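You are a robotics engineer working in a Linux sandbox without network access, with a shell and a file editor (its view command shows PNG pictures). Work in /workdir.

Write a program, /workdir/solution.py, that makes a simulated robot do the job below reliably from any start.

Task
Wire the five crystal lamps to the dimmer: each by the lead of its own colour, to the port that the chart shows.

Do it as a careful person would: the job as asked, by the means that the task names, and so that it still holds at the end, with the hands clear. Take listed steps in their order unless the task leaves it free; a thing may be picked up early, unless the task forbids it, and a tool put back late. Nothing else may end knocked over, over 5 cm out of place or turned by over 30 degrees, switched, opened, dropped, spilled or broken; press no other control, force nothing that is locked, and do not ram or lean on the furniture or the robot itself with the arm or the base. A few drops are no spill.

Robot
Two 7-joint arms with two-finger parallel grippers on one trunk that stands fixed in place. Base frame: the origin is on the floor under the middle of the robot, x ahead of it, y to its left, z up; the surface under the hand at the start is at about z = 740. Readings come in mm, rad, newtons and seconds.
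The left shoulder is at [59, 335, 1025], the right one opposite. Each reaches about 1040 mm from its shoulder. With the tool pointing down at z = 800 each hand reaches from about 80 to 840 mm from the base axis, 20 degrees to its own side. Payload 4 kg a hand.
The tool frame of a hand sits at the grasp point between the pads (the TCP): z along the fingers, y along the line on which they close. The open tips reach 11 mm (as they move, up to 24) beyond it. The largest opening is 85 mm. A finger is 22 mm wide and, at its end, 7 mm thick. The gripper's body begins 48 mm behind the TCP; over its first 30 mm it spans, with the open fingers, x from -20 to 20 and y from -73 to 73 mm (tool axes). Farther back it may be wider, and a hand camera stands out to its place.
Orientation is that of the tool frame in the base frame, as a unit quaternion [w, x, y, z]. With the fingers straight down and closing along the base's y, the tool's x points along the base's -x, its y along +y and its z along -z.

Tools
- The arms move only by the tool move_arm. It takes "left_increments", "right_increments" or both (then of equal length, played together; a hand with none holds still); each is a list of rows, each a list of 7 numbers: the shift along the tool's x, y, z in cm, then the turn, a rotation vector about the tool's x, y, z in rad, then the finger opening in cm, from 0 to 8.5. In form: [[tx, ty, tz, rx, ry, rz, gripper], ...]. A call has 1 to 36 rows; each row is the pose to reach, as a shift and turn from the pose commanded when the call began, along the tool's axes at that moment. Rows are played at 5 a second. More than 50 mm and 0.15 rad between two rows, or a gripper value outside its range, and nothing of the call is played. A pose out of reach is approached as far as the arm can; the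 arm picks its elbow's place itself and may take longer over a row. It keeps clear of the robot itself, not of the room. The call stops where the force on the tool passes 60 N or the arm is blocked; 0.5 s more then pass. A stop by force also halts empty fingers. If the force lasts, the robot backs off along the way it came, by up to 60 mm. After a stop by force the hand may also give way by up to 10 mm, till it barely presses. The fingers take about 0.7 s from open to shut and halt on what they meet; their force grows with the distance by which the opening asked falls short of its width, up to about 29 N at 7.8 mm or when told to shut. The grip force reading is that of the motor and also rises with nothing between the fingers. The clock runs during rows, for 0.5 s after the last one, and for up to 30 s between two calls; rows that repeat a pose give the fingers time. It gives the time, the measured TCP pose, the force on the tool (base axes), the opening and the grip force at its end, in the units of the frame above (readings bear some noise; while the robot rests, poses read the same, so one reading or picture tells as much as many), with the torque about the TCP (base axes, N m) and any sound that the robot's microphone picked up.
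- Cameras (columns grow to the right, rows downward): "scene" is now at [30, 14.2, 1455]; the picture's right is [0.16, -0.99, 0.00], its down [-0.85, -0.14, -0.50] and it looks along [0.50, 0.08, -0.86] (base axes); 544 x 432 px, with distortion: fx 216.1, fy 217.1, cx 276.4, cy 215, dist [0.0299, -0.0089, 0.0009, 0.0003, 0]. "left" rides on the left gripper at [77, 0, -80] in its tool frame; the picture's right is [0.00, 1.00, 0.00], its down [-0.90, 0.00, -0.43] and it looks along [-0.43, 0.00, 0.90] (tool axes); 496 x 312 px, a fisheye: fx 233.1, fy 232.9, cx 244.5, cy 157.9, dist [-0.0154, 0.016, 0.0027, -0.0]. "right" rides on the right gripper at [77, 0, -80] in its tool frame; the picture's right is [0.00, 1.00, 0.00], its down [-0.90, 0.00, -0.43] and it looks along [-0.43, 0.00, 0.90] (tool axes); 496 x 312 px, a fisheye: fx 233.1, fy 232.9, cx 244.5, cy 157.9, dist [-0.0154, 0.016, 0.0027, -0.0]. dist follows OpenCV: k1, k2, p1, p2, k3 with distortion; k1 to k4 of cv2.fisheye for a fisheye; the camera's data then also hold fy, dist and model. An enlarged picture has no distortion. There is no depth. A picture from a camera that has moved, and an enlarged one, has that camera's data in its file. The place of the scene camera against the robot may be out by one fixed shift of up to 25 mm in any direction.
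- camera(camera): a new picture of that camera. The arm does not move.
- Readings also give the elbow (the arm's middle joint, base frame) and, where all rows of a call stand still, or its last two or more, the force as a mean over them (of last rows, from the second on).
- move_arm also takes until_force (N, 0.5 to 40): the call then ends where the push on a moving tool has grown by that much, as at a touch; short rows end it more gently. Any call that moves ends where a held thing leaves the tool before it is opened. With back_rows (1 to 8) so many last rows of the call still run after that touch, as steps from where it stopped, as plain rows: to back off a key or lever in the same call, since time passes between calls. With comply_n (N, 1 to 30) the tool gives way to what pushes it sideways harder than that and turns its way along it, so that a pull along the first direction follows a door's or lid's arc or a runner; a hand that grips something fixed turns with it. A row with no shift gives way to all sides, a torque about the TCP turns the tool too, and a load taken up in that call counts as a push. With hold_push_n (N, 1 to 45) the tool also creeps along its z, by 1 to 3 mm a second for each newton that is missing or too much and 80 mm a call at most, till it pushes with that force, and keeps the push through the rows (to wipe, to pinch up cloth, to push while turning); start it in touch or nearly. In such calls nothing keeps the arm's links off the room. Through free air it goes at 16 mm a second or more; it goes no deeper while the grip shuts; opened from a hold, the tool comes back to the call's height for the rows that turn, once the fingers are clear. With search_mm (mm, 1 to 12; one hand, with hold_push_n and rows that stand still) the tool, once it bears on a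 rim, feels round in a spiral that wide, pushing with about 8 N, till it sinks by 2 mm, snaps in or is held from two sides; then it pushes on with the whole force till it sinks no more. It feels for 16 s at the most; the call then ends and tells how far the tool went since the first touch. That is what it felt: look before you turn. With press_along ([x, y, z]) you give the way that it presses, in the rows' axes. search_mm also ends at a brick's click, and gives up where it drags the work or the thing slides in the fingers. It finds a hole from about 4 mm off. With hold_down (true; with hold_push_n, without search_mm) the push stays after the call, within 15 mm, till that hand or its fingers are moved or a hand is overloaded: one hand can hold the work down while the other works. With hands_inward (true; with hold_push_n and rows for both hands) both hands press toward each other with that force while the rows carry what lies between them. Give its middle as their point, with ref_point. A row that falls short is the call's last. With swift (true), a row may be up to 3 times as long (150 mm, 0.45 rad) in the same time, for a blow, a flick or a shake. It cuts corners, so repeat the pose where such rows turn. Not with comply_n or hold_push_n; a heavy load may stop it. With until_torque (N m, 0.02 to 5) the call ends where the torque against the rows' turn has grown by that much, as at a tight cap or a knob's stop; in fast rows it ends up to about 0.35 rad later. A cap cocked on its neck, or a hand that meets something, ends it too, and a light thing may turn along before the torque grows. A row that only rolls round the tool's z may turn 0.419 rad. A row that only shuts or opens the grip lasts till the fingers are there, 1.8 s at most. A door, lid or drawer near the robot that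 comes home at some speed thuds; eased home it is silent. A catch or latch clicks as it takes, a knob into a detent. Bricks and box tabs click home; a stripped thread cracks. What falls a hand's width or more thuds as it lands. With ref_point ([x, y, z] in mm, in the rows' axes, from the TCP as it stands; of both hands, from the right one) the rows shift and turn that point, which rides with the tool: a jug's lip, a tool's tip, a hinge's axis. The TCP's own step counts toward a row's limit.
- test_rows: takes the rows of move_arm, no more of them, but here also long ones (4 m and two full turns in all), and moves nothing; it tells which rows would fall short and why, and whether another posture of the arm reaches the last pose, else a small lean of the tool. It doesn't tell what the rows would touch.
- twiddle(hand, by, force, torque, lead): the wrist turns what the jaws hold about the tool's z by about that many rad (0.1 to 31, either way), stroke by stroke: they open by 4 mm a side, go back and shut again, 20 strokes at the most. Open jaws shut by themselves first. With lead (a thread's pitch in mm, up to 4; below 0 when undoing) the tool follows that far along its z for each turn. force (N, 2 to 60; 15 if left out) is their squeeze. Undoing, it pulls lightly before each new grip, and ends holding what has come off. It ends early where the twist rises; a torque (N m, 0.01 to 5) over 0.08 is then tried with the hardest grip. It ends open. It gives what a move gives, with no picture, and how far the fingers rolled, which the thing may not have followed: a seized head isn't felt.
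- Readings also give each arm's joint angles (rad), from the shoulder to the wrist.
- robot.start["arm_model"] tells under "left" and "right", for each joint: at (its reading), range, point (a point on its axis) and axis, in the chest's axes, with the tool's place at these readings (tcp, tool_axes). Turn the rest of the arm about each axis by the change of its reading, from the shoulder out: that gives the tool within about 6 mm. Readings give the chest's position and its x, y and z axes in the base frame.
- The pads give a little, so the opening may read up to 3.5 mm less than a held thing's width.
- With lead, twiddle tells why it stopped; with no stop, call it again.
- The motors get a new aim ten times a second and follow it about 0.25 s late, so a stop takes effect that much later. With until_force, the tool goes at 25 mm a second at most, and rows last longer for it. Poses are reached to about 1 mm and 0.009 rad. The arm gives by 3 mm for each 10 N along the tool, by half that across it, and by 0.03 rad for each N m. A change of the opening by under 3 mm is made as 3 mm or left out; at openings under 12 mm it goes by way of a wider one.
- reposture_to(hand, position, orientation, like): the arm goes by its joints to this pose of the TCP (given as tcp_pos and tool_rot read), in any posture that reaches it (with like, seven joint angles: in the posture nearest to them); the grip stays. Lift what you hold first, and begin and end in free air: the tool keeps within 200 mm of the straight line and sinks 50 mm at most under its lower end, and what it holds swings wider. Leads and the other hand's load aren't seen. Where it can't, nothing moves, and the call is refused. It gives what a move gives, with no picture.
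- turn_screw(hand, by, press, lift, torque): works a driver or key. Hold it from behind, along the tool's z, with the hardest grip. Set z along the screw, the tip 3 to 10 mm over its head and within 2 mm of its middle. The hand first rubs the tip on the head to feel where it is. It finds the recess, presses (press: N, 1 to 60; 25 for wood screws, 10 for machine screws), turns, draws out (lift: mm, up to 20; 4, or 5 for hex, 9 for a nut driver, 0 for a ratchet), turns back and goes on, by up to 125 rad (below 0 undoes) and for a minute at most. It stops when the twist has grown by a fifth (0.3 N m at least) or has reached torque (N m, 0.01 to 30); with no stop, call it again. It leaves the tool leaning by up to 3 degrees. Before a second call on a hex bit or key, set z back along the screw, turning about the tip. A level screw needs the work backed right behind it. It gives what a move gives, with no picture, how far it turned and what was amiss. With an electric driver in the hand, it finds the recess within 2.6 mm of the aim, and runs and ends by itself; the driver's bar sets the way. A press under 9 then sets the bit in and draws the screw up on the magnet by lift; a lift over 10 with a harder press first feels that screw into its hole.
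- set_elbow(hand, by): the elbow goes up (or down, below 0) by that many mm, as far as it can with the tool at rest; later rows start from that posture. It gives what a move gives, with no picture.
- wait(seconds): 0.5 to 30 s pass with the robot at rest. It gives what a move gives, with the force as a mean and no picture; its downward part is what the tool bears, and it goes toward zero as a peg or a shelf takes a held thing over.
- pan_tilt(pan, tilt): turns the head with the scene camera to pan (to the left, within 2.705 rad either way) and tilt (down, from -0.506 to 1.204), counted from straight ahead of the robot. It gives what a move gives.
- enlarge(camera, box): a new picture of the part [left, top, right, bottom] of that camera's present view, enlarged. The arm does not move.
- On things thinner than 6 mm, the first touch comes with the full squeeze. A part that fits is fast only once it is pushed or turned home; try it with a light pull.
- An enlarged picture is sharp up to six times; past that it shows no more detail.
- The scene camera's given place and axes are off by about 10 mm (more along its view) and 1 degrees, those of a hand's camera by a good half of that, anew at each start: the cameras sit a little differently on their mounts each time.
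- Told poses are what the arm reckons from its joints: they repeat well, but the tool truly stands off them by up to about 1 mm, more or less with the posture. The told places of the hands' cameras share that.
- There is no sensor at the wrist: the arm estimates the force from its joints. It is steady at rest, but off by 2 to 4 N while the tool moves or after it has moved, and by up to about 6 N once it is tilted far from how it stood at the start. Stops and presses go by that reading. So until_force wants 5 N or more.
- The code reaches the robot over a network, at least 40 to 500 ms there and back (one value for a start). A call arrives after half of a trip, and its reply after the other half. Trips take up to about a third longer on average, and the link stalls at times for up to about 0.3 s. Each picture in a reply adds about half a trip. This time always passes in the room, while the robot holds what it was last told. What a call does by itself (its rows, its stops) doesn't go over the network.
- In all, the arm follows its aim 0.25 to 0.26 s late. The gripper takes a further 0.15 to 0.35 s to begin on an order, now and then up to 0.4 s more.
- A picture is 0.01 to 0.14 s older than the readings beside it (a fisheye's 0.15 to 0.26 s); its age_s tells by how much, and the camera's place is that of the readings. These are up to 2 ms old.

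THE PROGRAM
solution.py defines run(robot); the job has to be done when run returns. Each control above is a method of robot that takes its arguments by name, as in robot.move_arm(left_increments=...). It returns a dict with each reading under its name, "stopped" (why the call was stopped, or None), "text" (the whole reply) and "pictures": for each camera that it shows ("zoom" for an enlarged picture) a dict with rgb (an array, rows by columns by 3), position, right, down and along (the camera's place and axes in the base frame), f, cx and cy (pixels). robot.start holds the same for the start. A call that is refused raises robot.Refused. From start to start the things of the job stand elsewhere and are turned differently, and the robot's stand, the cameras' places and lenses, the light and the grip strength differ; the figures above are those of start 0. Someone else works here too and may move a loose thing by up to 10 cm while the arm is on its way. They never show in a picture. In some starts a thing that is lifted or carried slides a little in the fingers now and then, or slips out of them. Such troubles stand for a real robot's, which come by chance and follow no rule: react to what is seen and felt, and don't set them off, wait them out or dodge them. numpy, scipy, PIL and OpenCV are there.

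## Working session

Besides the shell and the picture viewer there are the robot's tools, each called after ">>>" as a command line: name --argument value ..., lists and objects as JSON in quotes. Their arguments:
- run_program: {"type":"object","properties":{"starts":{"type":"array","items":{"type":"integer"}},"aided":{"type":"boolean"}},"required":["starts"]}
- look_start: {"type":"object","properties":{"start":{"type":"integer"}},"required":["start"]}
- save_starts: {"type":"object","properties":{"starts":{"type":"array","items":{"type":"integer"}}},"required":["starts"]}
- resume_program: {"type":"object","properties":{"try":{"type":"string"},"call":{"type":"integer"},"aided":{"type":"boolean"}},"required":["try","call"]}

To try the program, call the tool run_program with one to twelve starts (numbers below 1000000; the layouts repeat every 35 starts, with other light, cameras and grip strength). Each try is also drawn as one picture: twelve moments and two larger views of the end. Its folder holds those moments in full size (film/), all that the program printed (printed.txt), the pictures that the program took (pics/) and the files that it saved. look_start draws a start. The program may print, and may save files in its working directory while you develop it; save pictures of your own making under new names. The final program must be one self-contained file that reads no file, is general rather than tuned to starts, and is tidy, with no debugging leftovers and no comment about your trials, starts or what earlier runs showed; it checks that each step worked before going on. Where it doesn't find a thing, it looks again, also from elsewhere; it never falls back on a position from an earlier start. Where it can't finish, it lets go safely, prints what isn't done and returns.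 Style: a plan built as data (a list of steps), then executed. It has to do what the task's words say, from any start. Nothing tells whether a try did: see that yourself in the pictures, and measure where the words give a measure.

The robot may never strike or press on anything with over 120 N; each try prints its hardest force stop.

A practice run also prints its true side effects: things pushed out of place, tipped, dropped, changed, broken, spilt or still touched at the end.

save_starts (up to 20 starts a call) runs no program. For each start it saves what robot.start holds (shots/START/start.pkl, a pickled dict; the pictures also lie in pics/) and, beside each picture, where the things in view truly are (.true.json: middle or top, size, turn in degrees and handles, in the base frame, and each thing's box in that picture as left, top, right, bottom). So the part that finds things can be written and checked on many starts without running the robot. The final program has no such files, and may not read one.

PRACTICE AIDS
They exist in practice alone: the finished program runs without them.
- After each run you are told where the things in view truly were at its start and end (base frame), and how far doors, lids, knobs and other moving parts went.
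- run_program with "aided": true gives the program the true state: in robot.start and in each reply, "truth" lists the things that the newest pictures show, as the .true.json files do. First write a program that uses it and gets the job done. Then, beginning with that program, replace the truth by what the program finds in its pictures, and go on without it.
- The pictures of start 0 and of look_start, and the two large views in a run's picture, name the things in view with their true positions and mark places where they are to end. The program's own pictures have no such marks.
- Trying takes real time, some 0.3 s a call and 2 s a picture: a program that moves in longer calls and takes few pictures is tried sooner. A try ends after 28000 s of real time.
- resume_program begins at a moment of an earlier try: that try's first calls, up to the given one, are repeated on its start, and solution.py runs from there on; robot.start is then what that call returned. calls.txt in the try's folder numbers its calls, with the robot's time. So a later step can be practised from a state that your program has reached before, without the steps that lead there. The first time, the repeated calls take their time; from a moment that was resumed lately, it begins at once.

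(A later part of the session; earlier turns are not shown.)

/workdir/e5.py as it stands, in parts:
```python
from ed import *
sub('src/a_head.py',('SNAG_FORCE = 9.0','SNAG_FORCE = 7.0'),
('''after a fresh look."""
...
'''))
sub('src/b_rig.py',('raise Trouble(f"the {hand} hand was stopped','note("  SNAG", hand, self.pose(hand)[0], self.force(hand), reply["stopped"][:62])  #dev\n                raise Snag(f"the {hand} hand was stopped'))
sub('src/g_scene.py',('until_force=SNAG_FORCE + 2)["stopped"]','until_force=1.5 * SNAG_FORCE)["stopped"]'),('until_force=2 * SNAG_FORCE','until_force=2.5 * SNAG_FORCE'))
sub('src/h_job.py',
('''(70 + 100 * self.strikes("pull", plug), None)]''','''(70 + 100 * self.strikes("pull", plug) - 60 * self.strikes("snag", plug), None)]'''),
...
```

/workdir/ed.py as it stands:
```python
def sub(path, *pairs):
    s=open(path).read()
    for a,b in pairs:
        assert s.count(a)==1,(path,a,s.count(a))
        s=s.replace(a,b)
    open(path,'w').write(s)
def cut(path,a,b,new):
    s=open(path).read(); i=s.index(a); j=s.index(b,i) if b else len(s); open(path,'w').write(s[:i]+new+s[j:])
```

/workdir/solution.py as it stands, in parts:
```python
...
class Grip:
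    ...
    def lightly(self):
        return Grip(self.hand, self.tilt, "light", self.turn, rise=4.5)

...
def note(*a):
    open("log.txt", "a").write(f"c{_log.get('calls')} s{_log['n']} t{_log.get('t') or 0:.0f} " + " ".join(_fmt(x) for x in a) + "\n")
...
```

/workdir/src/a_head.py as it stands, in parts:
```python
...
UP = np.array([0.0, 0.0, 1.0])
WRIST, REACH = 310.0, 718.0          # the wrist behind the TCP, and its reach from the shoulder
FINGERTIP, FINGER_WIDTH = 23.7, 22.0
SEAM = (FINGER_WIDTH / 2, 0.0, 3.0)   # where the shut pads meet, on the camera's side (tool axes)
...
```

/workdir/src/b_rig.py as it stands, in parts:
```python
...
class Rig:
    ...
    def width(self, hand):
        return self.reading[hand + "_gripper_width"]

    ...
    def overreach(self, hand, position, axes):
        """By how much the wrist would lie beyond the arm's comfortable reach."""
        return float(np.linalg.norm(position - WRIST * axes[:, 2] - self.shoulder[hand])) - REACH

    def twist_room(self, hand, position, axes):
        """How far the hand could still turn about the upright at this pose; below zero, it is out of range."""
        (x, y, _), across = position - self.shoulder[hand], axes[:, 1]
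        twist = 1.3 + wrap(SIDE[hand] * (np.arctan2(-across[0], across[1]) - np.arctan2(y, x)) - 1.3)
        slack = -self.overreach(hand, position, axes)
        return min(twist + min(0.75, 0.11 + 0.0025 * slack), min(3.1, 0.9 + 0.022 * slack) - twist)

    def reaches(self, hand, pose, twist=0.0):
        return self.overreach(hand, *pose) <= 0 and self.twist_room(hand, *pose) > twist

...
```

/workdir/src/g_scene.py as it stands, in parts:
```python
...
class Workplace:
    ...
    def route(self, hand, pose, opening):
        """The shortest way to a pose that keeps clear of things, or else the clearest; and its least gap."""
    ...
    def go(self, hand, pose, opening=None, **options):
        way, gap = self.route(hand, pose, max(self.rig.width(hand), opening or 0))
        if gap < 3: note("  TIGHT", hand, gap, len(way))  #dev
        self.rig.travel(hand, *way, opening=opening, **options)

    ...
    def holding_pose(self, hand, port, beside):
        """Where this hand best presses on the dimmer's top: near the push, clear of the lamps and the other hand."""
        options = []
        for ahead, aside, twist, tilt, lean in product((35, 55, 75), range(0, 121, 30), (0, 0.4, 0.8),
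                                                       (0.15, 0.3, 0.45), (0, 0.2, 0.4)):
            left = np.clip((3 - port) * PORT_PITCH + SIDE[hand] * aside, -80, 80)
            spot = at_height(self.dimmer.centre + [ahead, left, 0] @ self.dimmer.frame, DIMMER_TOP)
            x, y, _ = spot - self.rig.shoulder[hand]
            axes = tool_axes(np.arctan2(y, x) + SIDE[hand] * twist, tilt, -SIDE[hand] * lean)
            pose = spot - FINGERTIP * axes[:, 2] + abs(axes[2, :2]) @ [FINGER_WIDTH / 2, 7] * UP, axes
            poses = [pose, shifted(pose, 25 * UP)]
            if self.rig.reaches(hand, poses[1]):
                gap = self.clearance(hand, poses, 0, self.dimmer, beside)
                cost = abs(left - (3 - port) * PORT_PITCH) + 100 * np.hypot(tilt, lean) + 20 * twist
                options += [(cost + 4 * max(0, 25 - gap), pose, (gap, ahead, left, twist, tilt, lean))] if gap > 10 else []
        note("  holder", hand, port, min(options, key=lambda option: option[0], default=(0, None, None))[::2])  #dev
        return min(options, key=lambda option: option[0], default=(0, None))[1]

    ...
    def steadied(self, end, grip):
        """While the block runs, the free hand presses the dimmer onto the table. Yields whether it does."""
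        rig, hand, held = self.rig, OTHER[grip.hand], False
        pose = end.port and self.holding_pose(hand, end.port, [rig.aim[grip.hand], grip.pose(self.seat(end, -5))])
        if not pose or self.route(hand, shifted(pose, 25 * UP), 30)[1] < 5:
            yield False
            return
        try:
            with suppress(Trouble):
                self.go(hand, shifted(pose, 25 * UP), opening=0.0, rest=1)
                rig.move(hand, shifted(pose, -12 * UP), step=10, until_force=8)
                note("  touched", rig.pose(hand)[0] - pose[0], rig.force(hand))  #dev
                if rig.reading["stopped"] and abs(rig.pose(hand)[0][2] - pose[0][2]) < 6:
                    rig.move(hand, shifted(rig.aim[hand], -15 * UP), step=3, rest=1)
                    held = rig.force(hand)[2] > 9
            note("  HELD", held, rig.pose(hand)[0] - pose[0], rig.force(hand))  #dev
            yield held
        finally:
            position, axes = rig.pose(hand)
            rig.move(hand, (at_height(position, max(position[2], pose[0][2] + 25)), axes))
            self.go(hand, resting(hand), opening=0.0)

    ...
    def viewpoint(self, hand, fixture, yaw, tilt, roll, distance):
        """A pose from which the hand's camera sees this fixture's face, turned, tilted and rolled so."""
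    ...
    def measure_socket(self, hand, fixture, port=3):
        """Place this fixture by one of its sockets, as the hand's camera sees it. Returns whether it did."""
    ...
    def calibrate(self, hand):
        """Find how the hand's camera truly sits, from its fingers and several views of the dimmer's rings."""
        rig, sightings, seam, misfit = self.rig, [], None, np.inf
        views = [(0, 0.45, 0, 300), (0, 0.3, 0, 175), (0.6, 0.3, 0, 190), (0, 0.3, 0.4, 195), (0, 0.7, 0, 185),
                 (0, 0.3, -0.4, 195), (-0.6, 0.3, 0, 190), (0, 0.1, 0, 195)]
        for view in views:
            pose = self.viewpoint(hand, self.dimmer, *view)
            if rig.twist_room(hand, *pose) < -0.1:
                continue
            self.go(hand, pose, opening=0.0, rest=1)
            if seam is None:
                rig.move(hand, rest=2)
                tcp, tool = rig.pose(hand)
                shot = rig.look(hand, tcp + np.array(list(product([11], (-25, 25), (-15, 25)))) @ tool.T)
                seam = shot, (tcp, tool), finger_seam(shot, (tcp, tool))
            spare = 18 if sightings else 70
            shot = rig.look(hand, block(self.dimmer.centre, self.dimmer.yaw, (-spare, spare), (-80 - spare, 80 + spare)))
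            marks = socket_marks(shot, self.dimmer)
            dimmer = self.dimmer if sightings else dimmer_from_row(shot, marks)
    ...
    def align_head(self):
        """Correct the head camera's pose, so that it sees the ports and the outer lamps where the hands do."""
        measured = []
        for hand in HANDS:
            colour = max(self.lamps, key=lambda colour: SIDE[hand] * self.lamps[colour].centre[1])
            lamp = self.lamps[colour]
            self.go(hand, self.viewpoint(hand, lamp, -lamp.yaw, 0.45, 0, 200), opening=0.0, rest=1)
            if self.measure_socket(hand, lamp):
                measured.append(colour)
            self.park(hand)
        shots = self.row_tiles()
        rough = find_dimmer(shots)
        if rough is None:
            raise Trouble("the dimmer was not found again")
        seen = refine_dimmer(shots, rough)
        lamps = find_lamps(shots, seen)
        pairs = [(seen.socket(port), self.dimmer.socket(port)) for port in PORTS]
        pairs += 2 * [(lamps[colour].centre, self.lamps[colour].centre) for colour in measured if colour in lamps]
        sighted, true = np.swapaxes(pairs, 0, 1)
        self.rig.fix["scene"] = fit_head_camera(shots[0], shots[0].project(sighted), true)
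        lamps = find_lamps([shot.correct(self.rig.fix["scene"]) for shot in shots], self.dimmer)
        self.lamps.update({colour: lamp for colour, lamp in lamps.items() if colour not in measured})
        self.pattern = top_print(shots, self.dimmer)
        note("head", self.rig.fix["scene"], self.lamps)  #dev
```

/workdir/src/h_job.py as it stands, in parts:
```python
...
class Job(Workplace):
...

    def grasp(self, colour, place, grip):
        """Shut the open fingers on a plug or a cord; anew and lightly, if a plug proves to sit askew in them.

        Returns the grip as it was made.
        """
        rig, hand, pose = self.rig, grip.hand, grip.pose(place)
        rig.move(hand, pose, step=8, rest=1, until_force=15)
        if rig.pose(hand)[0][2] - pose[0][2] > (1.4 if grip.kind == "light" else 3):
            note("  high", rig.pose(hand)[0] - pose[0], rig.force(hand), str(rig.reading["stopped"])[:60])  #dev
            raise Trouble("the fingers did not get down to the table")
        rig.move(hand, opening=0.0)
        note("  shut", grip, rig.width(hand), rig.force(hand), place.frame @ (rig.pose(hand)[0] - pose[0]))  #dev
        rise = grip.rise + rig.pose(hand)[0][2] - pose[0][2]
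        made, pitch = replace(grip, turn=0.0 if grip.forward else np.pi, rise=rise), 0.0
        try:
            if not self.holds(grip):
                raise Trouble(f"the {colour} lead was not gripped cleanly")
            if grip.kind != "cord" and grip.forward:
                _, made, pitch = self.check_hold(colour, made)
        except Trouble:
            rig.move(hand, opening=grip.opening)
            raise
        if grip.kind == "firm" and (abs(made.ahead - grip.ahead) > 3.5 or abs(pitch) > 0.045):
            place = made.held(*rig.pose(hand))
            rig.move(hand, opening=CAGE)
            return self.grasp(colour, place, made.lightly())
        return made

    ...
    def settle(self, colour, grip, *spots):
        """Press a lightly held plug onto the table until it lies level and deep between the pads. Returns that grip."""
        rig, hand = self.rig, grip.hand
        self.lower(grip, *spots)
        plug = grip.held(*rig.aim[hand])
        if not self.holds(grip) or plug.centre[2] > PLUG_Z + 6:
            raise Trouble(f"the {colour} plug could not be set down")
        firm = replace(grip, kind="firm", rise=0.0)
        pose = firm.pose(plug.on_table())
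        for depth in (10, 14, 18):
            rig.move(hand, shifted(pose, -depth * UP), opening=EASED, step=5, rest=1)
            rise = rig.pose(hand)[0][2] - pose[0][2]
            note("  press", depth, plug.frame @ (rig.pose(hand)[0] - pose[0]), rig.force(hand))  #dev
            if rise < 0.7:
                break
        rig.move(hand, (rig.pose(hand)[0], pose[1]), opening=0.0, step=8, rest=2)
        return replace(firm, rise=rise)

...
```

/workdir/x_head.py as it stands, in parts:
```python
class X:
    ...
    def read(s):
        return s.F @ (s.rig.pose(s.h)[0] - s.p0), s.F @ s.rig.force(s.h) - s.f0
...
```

```bash
cd /workdir; cp -r src src_old5; cat > /tmp/e.py <<'EOF'
from ed import *
sub("src/a_head.py", ("WRIST, REACH = 310.0, 718.0          # the wrist behind the TCP, and its reach from the shoulder\n",
 "WRIST = 310.0                        # how far the wrist lies behind the TCP\nNEAREST, REACH = 250.0, 718.0        # how near to the shoulder it gets, and how far from it\n"))
sub("src/b_rig.py", ("        return self.overreach(hand, *pose) <= 0 and self.twist_room(hand, *pose) > twist",
 "        return NEAREST - REACH <= self.overreach(hand, *pose) <= 0 and self.twist_room(hand, *pose) > twist"))
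sub("src/g_scene.py",
 ("            self.go(hand, pose, opening=0.0, rest=1)\n            if seam is None:",
  "            with suppress(Trouble):\n                self.go(hand, pose, opening=0.0, rest=1)\n            if seam is None:"),
 ("            self.go(hand, self.viewpoint(hand, lamp, -lamp.yaw, 0.45, 0, 200), opening=0.0, rest=1)\n            if self.measure_socket(hand, lamp):\n                measured.append(colour)\n",
  "            with suppress(Trouble):\n                self.go(hand, self.viewpoint(hand, lamp, -lamp.yaw, 0.45, 0, 200), opening=0.0, rest=1)\n                measured += [colour] * self.measure_socket(hand, lamp)\n"),
 ("        way, gap = self.route(hand, pose, max(self.rig.width(hand), opening or 0))\n        if gap < 3: note(\"  TIGHT\", hand, gap, len(way))  #dev\n",
  "        way, _ = self.route(hand, pose, max(self.rig.width(hand), opening or 0))\n        if _ < 3: note(\"  TIGHT\", hand, _, len(way))  #dev\n"),
 ("                options += [(cost + 4 * max(0, 25 - gap), pose, (gap, ahead, left, twist, tilt, lean))] if gap > 10 else []\n        note(\"  holder\", hand, port, min(options, key=lambda option: option[0], default=(0, None, None))[::2])  #dev\n",
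  "                options += [(cost + 4 * max(0, 25 - gap), pose)] if gap > 10 else []\n        note(\"  holder\", hand, port, min(options, key=lambda option: option[0], default=(0, None))[0])  #dev\n"))
sub("src/h_job.py",
 ("    def grasp(self, colour, place, grip):", "    def grasp(self, colour, place, grip, retries=2):"),
 ("        if grip.kind == \"firm\" and (abs(made.ahead - grip.ahead) > 3.5 or abs(pitch) > 0.045):\n",
  "        shift = abs(made.ahead - grip.ahead)\n        if retries and (shift > 5.5 or grip.kind == \"firm\" and (shift > 3.5 or abs(pitch) > 0.045)):\n"),
 ("            return self.grasp(colour, place, made.lightly())", "            return self.grasp(colour, place, made.lightly(), retries - 1)"),
 ("            if rise < 0.7:", "            if rise < 1.0:"),
 ("(1.4 if grip.kind == \"light\" else 3)", "(1.7 if grip.kind == \"light\" else 3)"))
EOF
python3 /tmp/e.py && ./build.sh && python3 -c "import ast;ast.parse(open('solution.py').read())"; cat build.sh; cat src/c_maps.py src/d_find.py
```

```text
1981 solution.py
#!/bin/bash
cd /workdir
if [ "$1" = final ]; then cat src/[a-z]_*.py | grep -v '#dev' | sed 's/Job(_hook(robot))/Job(robot)/' > solution.py; else cat src/[a-z]_*.py src/dev.py > solution.py; fi
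python3 -c "import ast;ast.parse(open('solution.py').read())" && wc -l solution.py

# ---------------------------------------------------------------------------------- maps and colours

class Map:
    """What pictures show of a plane: rows run along `first`, columns along `second`, `cell` mm apart."""

    def __init__(self, shots, centre, first, second, rows, columns, cell=1.0):
        self.shots, self.cell = shots, cell
        self.origin = centre + rows[0] * first + columns[0] * second
        self.basis = np.array([second, first])
        size = [int((span[1] - span[0]) / cell) + 1 for span in (columns, rows)]
        self.points = self.world(np.stack(np.meshgrid(np.arange(size[0]), np.arange(size[1])), -1))
        self.rgb, self.shown = colours_at(shots, self.points)

    @classmethod
    def level(cls, shots, centre, along, across, yaw=0.0, cell=1.0):
        return cls(shots, centre, heading(yaw), leftward(yaw), along, across, cell)

    def world(self, uv):
        return self.origin + self.cell * np.asarray(uv, float) @ self.basis

    def pixel(self, points):
        """Where these points appear on the map, as seen from the camera."""
        eye, normal = self.shots[0].position, np.cross(*self.basis)
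        rays, depth = np.asarray(points, float) - eye, (self.origin - eye) @ normal
        stretch = 1 / np.maximum(rays @ normal / depth, 0.05)
        return (eye + rays * stretch[..., None] - self.origin) @ self.basis.T / self.cell

    def at(self, layer, points):
        return sample(layer.astype(np.float32), self.pixel(points))

    def covered(self, corners):
        """Where a convex thing with these corners appears."""
        mask = np.zeros(self.shown.shape, np.uint8)
        cv2.fillConvexPoly(mask, cv2.convexHull(np.round(self.pixel(corners)).astype(np.int32)), 1)
        return mask > 0

    def hidden_by(self, fixtures):
        return np.any([self.covered(block(f.centre, f.yaw, *box)) for f in fixtures for box in f.boxes()], 0)


def colours_at(shots, points):
    """Colours at a grid of points from the first picture that shows each, matched in exposure."""
    rgb, shown = shots[0].warp(points)
    rgb = rgb.astype(np.float32)
    for shot in shots[1:]:
        other, also = shot.warp(points)
        both = shown & also
        gain = np.median((rgb[both] + 1) / (other[both] + 1.0), 0) if both.sum() > 200 else 1.0
        rgb[also & ~shown] = other[also & ~shown] * gain
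        shown = shown | also
    return rgb, shown


def disc(diameter):
    size = int(round(diameter)) | 1
    return cv2.getStructuringElement(cv2.MORPH_ELLIPSE, (size, size))


def morph(image, operation, diameter):
    if image.dtype == bool:
        return cv2.morphologyEx(image.astype(np.uint8), operation, disc(diameter)) > 0
    return cv2.morphologyEx(image, operation, disc(diameter))


def ramp(value, low, high):
    return np.clip((value - low) / (high - low), 0.0, 1.0).astype(np.float32)


def circle(radius, count):
    angles = np.arange(count) * 2 * np.pi / count
    return radius * np.stack([np.cos(angles), np.sin(angles)], -1)


def around(image, offsets):
    """The image's values at each of these offsets from every pixel."""
    size = image.shape[::-1]
    return np.array([cv2.warpAffine(image, np.array([[1, 0, -du], [0, 1, -dv]], np.float32), size,
                                    borderMode=cv2.BORDER_REPLICATE) for du, dv in offsets])


class Tones:
    """Log brightness and log colour ratios of an image that has `scale` pixels for each mm."""

    def __init__(self, rgb, scale=1.0):
        log = np.log(cv2.GaussianBlur(rgb.astype(np.float32), (0, 0), 0.6) + 10)
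        self.scale = scale
        self.light = log.mean(-1)
        self.chroma = np.dstack([log[..., 0] - log[..., 1], log[..., 2] - log[..., 1]])
        pale = (np.abs(self.chroma).max(-1) < 0.45) & (self.light > np.log(55))
        pale = pale if pale.sum() > 50 else np.ones_like(pale)
        greenish = pale & (self.chroma[..., 0] <= np.percentile(self.chroma[pale][:, 0], 60))
        self.table_light = float(np.median(self.light[greenish]))
        self.chroma -= np.median(self.chroma[greenish], 0)
        self.strength = np.linalg.norm(self.chroma, axis=-1)

    def likeness(self, colour):
        """From 0 to 1: how much each pixel looks like a lead of this colour on the table."""
        if colour == "white":
            size = int(20 * self.scale) | 1
            ground = cv2.morphologyEx(np.maximum(self.light, self.table_light - 0.5), cv2.MORPH_OPEN,
                                      np.ones((size, size), np.uint8))
            raised = self.light - np.maximum(ground, self.table_light - 0.3)
            fringe = morph(self.likeness("orange") > 0.6, cv2.MORPH_DILATE, 4 + self.scale)
            return (ramp(raised + self.chroma[..., 0], 0.12, 0.30) * ramp(self.strength, 0.45, 0.30)
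                    * ramp(self.chroma[..., 0], 0.02, 0.07) * ~fringe)
        along = self.chroma @ np.array(HUES[colour], np.float32)
        return ramp(along, 0.16, 0.44) * ramp(along / np.maximum(self.strength, 1e-3), 0.74, 0.86)

    def unlike(self, colour):
        """Which pixels are clearly not of this colour, however they are shaded."""
        if colour == "white":
            return self.strength > 0.45
        return (self.chroma @ np.array(HUES[colour]) < np.maximum(0.12, 0.6 * self.strength)) & (self.light > np.log(45))

# ---------------------------------------------------------------------------------- finding things

@dataclass
class Fixture:
    """A lamp or the dimmer: the middle of its sockets, and the heading in which plugs go in."""
    centre: np.ndarray
    yaw: float
    is_dimmer: bool = False

    @property
    def frame(self):
        return np.array([heading(self.yaw), leftward(self.yaw), UP])

    def socket(self, port=3):
        return self.centre + (3 - port) * PORT_PITCH * leftward(self.yaw)

    def boxes(self):
        """Spans ahead of, left of and above its centre that enclose it."""
        if self.is_dimmer:
            return [((0, 110), (-100, 100), (-30, 38))]
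        return [((0, 130), (-39, 39), (-30, 26)), ((40, 130), (-45, 45), (26, 172))]

    def shows_hole(self, shots):
        """Whether the head camera's pictures show a lamp's dark hole about where it should be."""
        light = Tones(Map.level(shots, self.centre, (-22, 22), (-22, 22)).rgb).light
        return hole_depth(light)[10:-10, 10:-10].max() > 0.18

    def distance(self, points):
        local = (points - self.centre) @ self.frame.T
        return np.min([np.linalg.norm(local - np.clip(local, *np.array(box).T), axis=-1)
                       for box in self.boxes()], 0)


@dataclass
class Plug:
    """A plug: the middle of its body, and the unit vector from there to its pin."""
    centre: np.ndarray
    axis: np.ndarray

    @property
    def yaw(self):
        return float(np.arctan2(self.axis[1], self.axis[0]))

    @property
    def frame(self):
        return np.array([self.axis, leftward(self.yaw), UP])

    def advanced(self, distance):
        return Plug(self.centre + distance * self.axis, self.axis)

    def on_table(self):
        return Plug(at_height(self.centre, PLUG_Z), self.axis)


def find_dimmer(shots):
    """The dimmer in the head camera's pictures: a dark box, placed by its front foot."""
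    view = Map.level(shots, np.array([0.0, 0.0, TABLE]), (300, 1100), (-600, 600), cell=2.0)
    tones = Tones(view.rgb)
    dark = (tones.light < tones.table_light - 0.55) & (tones.strength < 0.4) & view.shown
    dark = morph(morph(dark, cv2.MORPH_CLOSE, 6), cv2.MORPH_OPEN, 22)
    best = None
    for contour in cv2.findContours(dark.astype(np.uint8), cv2.RETR_EXTERNAL, cv2.CHAIN_APPROX_NONE)[0]:
        corners = view.world(cv2.boxPoints(cv2.minAreaRect(contour)))
        a, b = min(zip(corners, np.roll(corners, 1, 0)), key=lambda edge: edge[0][0] + edge[1][0])
        area = cv2.contourArea(contour) * view.cell ** 2
        misfit = abs(np.linalg.norm(a - b) / 215 - 1) + abs(area / 37000 - 1)
        if misfit < 0.7 and (best is None or misfit < best[0]):
            left = (a - b) * np.sign(a[1] - b[1])
            best = misfit, Fixture(at_height((a + b) / 2, SOCKET_Z), float(np.arctan2(-left[0], left[1])), True)


def refine_dimmer(shots, dimmer):
    """The dimmer placed by its row of rings and the ends of its foot, near a rough estimate."""
    view = Map.level(shots, dimmer.centre, (-70, 60), (-170, 170), dimmer.yaw, cell=0.5)
    tones = Tones(view.rgb)
    ring = np.sort(around(tones.light, circle(9.0, 8)), 0)[:5].mean(0)
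    ringness = np.maximum(ring - np.maximum(tones.light, around(tones.light, circle(19.0, 12)).max(0)), -0.1)
    dark = ramp(tones.table_light - tones.light, 0.4, 0.8)
    ahead, left, turn = np.array(list(product(range(-18, 19), range(-40, 41), np.arange(-0.16, 0.17, 0.016)))).T
    centres = dimmer.centre + np.outer(ahead, heading(dimmer.yaw)) + np.outer(left, leftward(dimmer.yaw))
    lefts = np.stack([-np.sin(dimmer.yaw + turn), np.cos(dimmer.yaw + turn), 0 * turn], -1)
    scores = sum(view.at(ringness, centres + k * PORT_PITCH * lefts) for k in range(-2, 3))
    for offset, weight in ((-112, -0.3), (-92, 0.3), (92, 0.3), (112, -0.3)):
        scores += weight * view.at(dark, centres + offset * lefts - 25 * UP)
    best = int(np.argmax(scores))
    return Fixture(centres[best], dimmer.yaw + turn[best], True)


def top_print(shots, dimmer, spare=0):
    """A grey map of the print on the dimmer's top, and of so much more all round it."""
    spans = (4 - spare, 104 + spare), (-94 - spare, 94 + spare)
    view = Map.level(shots, at_height(dimmer.centre, DIMMER_TOP), *spans, dimmer.yaw, cell=2.0)
    return cv2.GaussianBlur(view.rgb.mean(-1), (0, 0), 1.0)


def follow_dimmer(shots, dimmer, pattern):
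    """The dimmer, found by this pattern of its top near where it stood; None if it is not seen."""
    best, spare = (0.6, None), 140
    for turn in sorted(np.arange(-16, 17) * 0.05, key=abs):
        turned = replace(dimmer, yaw=dimmer.yaw + turn)
        match = cv2.matchTemplate(top_print(shots, turned, spare), pattern, cv2.TM_CCOEFF_NORMED)
        _, score, _, (column, row) = cv2.minMaxLoc(match)
        if score > best[0]:
            best = score, replace(turned, centre=dimmer.centre + [2 * row - spare, 2 * column - spare, 0] @ turned.frame)
        if score > 0.92:
            break
    return best[1]


def shows_plug(shots, seat, colour):
    """Whether the head camera's pictures show a plug of this colour at this seat."""
    tones = Tones(Map.level(shots, seat.centre + 4 * UP, (-90, 10), (-40, 40), seat.yaw).rgb)
    like = tones.likeness(colour) if colour in HUES else (tones.light > tones.table_light - 0.4) * (tones.strength < 0.45)
    return cv2.blur(like.astype(np.float32), (7, 13))[88:93, 32:49].max() > 0.6


def hole_depth(light):
    """How much darker each point of a map is than the even ground all round it."""
    stone = around(light, circle(8.0, 12))
    return stone.min(0) - cv2.GaussianBlur(light, (0, 0), 1.0) - 0.5 * stone.std(0)


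def find_lamps(shots, dimmer, colours=COLOURS):
    """Lamps by colour in the head camera's pictures: a dark hole in grey stone, under a crystal."""
    view = Map.level(shots, dimmer.centre, (-190, 190), (-680, 680))
    tones = Tones(view.rgb)
    depth, stone = hole_depth(tones.light), around(tones.light, circle(8.0, 12))
    plain = cv2.blur(tones.strength, (21, 21)) < 0.33
    depth[~(plain & morph(view.shown, cv2.MORPH_ERODE, 20)) | (stone.min(0) < tones.table_light - 0.6)] = 0
    depth[dimmer.distance(view.points) < 12] = 0
    peaks = np.argwhere((depth > 0.22) & (depth == morph(depth, cv2.MORPH_DILATE, 41)))
    if len(peaks) < len(colours):
        return {}
    lamps = [Fixture(hole, face_heading(shots, hole, np.arange(-0.8, 0.8, 0.02))) for hole in view.world(peaks[:, ::-1])]
    crystal = np.array([[[72.0, y, z] for y in range(-36, 37, 2)] for z in range(44, 90, 2)])
    table = Tones(view.rgb[view.shown][None, ::7])
    scores = np.zeros((len(colours), len(lamps)))
    for k, lamp in enumerate(lamps):
        rgb, shown = colours_at(shots, lamp.centre + crystal @ lamp.frame)
        log = np.log(rgb + 10)
        chroma = np.dstack([log[..., 0] - log[..., 1], log[..., 2] - log[..., 1]])
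        strength = np.linalg.norm(chroma, axis=-1)
        for i, colour in enumerate(colours):
            if colour == "white":
                like = (strength < 0.3) & (log.mean(-1) > table.table_light - 0.1)
                share = 0.5 * (like & shown).mean() - (strength > 0.4).mean()
            else:
                share = ((chroma @ HUES[colour] > np.maximum(0.35, 0.8 * strength)) & shown).mean()
            scores[i, k] = min(share, 0.4) + 0.5 * depth[tuple(peaks[k])] if share > 0.1 else -1.0
    return {colours[i]: lamps[k] for i, k in zip(*linear_sum_assignment(-scores)) if scores[i, k] > 0}


def face_heading(shots, hole, yaws, across=(-31, 31), top=24):
    """Of these headings, the one at which the foot and top edges of the face round a hole run level."""
    heights = np.concatenate([np.arange(-36, -23, 0.5), np.arange(top - 8, top + 9, 0.5)])
    scores = []
    for yaw in yaws:
        face = hole + heights[:, None, None] * UP + np.linspace(*across, 63)[:, None] * leftward(yaw)
        above, below = (np.log(colours_at(shots, face + rise * UP)[0] + 10) for rise in (0.8, -0.8))
        step = np.sort(above - below, 1)[:, 14:-14].mean(1)
        contrast = np.linalg.norm(step, axis=-1) + 2 * step.std(-1)
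        scores.append(contrast[heights < 0].max() + contrast[heights > 0].max())
    return float(yaws[np.argmax(ndimage.gaussian_filter1d(scores, 0.025 / (yaws[1] - yaws[0])))])


def read_chart(shot):
    """The port of each colour: the chart has one bar for each, with port 1 at the top."""
    tones = Tones(shot.rgb)
    unit = shot.f / 950
    bars = {}
    for colour in HUES:
        mask = tones.likeness(colour) > 0.5
        thin = (mask & ~morph(morph(mask, cv2.MORPH_OPEN, 17 * unit), cv2.MORPH_DILATE, 5)).astype(np.uint8)
        long = cv2.morphologyEx(thin, cv2.MORPH_OPEN, np.ones((max(2, int(3 * unit)), int(24 * unit)), np.uint8))
        count, _, stats, centres = cv2.connectedComponentsWithStats(long)
        bars[colour] = [(centres[k], stats[k]) for k in range(1, count) if stats[k, 2] > 45 * unit]
    for choice in product(*bars.values()):
        middles = np.array([centre for centre, _ in choice])
        gaps = np.diff(np.sort(middles[:, 1]))
        steps = np.round(gaps / max(np.median(gaps), 1.0) - 0.1).clip(1)
        pitch = gaps.sum() / steps.sum()
        if (np.ptp(middles[:, 0]) > 50 * unit or steps.sum() > 4 or not 25 * unit < pitch < 70 * unit
                or np.abs(gaps / steps / pitch - 1).max() > 0.25):
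            continue
        order = np.argsort(middles[:, 1])
        ports = 1 + np.concatenate([[0], np.cumsum(steps)])
        if steps.sum() == 3:
            # The white bar is the first or the last: a dark number plate above tells which.
            top, stats = choice[order[0]]
            plate = np.array([stats[0] - 0.5 * pitch, top[1] - 1.05 * pitch]) + circle(0.3 * pitch, 16)
            ports += np.median(sample(tones.light, plate)) < tones.table_light - 0.5
        chart = {list(HUES)[k]: int(port) for k, port in zip(order, ports)}
        chart["white"] = 15 - sum(chart.values())
        return chart
    return None


def spot_plugs(view, like):
    """Plugs on a level map with this likeness to their colour: (score, Plug), the clearest first."""
    cell = view.cell
    thick = cv2.blur(like, (int(9 / cell),) * 2) > 0.62
    slim = cv2.blur(like, (int(45 / cell),) * 2) < 0.5
    stride = int(round(1.5 / cell))
    seeds = stride * np.argwhere((morph(thick, cv2.MORPH_DILATE, 9 / cell) & slim)[::stride, ::stride])[:, ::-1]
    if not len(seeds):
        return []
    parts = [(1.0, like, product(range(-13, 14, 3), (-4.5, 0, 4.5))),
             (-1.0, like, product(range(-12, 13, 6), (-12, 12))),
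             (-0.5, like, product((19, 22, 26), (-4, 4))),
             (-0.3, like, product((-21, -26), (-7, 7))),
             (-0.3, morph(like, cv2.MORPH_DILATE, 7 / cell), product((29, 33, 37), (0,))),
             (0.5, morph(like, cv2.MORPH_DILATE, 3 / cell), product((-19, -23, -27, -31, -35), (0,)))]
    parts = [(weight, layer, np.array(list(points), float)) for weight, layer, points in parts]
    yaws = np.arange(48) * np.pi / 24
    scores = np.zeros((len(yaws), len(seeds)))
    for k, yaw in enumerate(yaws):
        turn = np.array([heading(yaw), leftward(yaw)]) @ view.basis.T / cell
        for weight, layer, points in parts:
            scores[k] += weight * sample(layer, seeds[:, None] + points @ turn).mean(1)
    found = []
    while scores.max() > 0.8:
        k, i = np.unravel_index(np.argmax(scores), scores.shape)
        found.append((float(scores[k, i]), Plug(view.world(seeds[i]), heading(yaws[k]))))
        along = np.abs((view.world(seeds) - found[-1][1].centre) @ np.array([heading(yaws[k]), leftward(yaws[k])]).T)
        scores[:, (along[:, 0] < 30) & (along[:, 1] < 11)] = 0
    return found



class Table:
    """The table as the head camera sees it: where its top is, and where each colour lies."""

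    def __init__(self, shots, dimmer, fixtures):
        self.view = view = Map.level(shots, at_height(dimmer.centre, PLUG_Z), (-380, 130), (-620, 620))
        tones = Tones(view.rgb)
        self.hidden = view.hidden_by(fixtures)
        free = view.shown & ~self.hidden
        bare = free & (tones.strength < 0.13) & (np.abs(tones.light - tones.table_light) < 0.5)
        bare = largest_part(morph(morph(bare, cv2.MORPH_OPEN, 5), cv2.MORPH_CLOSE, 15))
        self.top = morph(morph(bare, cv2.MORPH_CLOSE, 45), cv2.MORPH_OPEN, 45)
        wood = morph(morph(tones.chroma @ HUES["orange"] > 0.16, cv2.MORPH_OPEN, 33), cv2.MORPH_CLOSE, 71)
        free &= view.covered(view.points[::4, ::4][self.top[::4, ::4]]) & ~morph(wood, cv2.MORPH_DILATE, 15)
        fronts = np.any([view.covered(block(f.centre, f.yaw, (0, 20), *f.boxes()[0][1:])) for f in fixtures], 0)
        self.like, self.mask = {}, {}
        for colour in COLOURS:
            like = tones.likeness(colour) * (free | fronts & (colour in HUES))
            self.mask[colour] = without_specks(morph(like > 0.35, cv2.MORPH_OPEN, 3), 25)
            if colour in HUES and self.mask[colour].any():
                like *= ramp(tones.strength / np.percentile(tones.strength[self.mask[colour]], 85), 0.35, 0.65)
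            self.like[colour] = like

    def others(self, colour):
        return np.any([mask for other, mask in self.mask.items() if other != colour], 0)

    def room(self, taken):
        """For each point of the map, how far it is from what is taken and from the table's edges."""
        return cv2.distanceTransform((self.top & np.logical_not(taken)).astype(np.uint8), cv2.DIST_L2, 3)

    def trail(self, colour, start):
        """Points along a lead, from near this start to its farthest visible part, through under other leads."""
        own, others = self.mask[colour], self.others(colour)
        bridges = morph(others | self.hidden, cv2.MORPH_DILATE, 7) & (self.distance(own) < 28)
        cells = 2 * np.argwhere((morph(own, cv2.MORPH_DILATE, 7) | bridges)[::2, ::2])
        points, seen = self.view.world(cells[:, ::-1]), own[tuple(cells.T)]
        gaps = np.where(seen, np.linalg.norm(points - at_height(start, PLUG_Z), axis=1), np.inf)
        if not seen.any() or gaps.min() > 30:
            return np.zeros((0, 3))
        cost = np.where(seen, 1 + 1 / (0.3 + self.distance(~own)[tuple(cells.T)]), np.where(others[tuple(cells.T)], 3, 5))
        a, b = cKDTree(cells).query_pairs(4.6, output_type="ndarray").T
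        weights = np.linalg.norm(cells[a] - cells[b], axis=1) * (cost[a] + cost[b])
        graph = sparse.coo_matrix((weights, (a, b)), shape=(len(cells),) * 2)
        far, before = dijkstra(graph, directed=False, indices=np.argmin(gaps), return_predecessors=True)
        way = [np.argmax(np.where(seen & np.isfinite(far), far, -1))]
        while before[way[-1]] >= 0:
            way.append(before[way[-1]])
        way = ndimage.gaussian_filter1d(points[way[::-1]], 1.0, axis=0, mode="nearest")
        run = np.r_[0, np.cumsum(np.linalg.norm(np.diff(way, axis=0), axis=1))]
        return np.stack([np.interp(np.arange(run[-1]), run, way[:, k]) for k in range(3)], -1)

    @staticmethod
    def distance(mask):
        return cv2.distanceTransform((~mask).astype(np.uint8), cv2.DIST_L2, 3)

    def pieces(self, colour):
        """The trails, a point for each mm, of the visible pieces of this lead."""
        rest, found = self.mask[colour].copy(), []
        while rest.sum() > 150 and len(found) < 3:
            largest = largest_part(rest)
            way = self.trail(colour, self.view.world(np.argwhere(largest)[0, ::-1]))
            way = self.trail(colour, way[-1]) if len(way) else way
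            rest &= ~largest
            if len(way) > 70 and not any(flat_distance(way[0], end) < 10 for other in found for end in other[[0, -1]]):
                found.append(way)
                line = np.zeros(rest.shape, np.uint8)
                cv2.polylines(line, [np.round(self.view.pixel(way)).astype(np.int32)], False, 1, 25)
                rest &= line == 0
        return found

    def plugs(self, colour, seats, doubt=lambda plug: 0.0):
        """The loose plugs of a lead that has these plugs home: by their shape, or as the free ends of its cord."""
        spotted = spot_plugs(self.view, self.like[colour])
        found = [(score, plug) for score, plug in spotted if score > 1.0 and len(self.trail(colour, plug.centre)) > 60]
        inland = self.room(False)
        for way in [piece[::order] for piece in self.pieces(colour) for order in (1, -1)]:
            guess = Plug(way[15], (way[6] - way[36]) / np.linalg.norm(way[6] - way[36]))
            fitting = [(score, plug) for score, plug in spotted
                       if flat_distance(plug.centre, guess.centre) < 16 and plug.axis @ guess.axis > 0.7]
            score, plug = fitting[0] if fitting else (0.8, guess)
            beyond = way[0] + np.array([14 * heading(guess.yaw + turn) for turn in np.arange(-1.2, 1.3, 0.2)])
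            score += 0.2 - 0.5 * self.view.at(self.mask[colour], beyond).max()
            found.append((score + min(0.0, self.view.at(inland, way[:1])[0] / 30 - 0.5), plug))
        homes = [self.view.world(self.view.pixel(seat.centre)) for seat in seats]
        plugs = []
        for _, plug in sorted(found, key=lambda option: doubt(option[1]) - option[0]):
            if (all(flat_distance(plug.centre, other.centre) > 12 for other in plugs)
                    and all(flat_distance(plug.centre + ahead * plug.axis, home) > 21 for home in homes for ahead in (0, 25))):
                plugs.append(plug)
        return plugs[:2 - len(seats)]

    def crossed(self, colour, plug):
        """Whether another lead lies across the cord close behind this plug."""
        return bool((self.view.at(self.others(colour), self.trail(colour, plug.centre)[:100]) > 0.5).any())

    def crossings(self, colour):
        """For each colour, how many mm of this lead it covers."""
        ways = np.concatenate(self.pieces(colour) + [np.zeros((0, 3))])
        return {other: int((self.view.at(self.mask[other], ways) > 0.5).sum()) for other in COLOURS}


def without_specks(mask, area):
    labels, _ = ndimage.label(mask, np.ones((3, 3)))
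    return mask & (np.bincount(labels.ravel())[labels] >= area)


def largest_part(mask):
    labels, _ = ndimage.label(mask)
    return labels == 1 + np.argmax(np.bincount(labels[mask] - 1, minlength=1))
```

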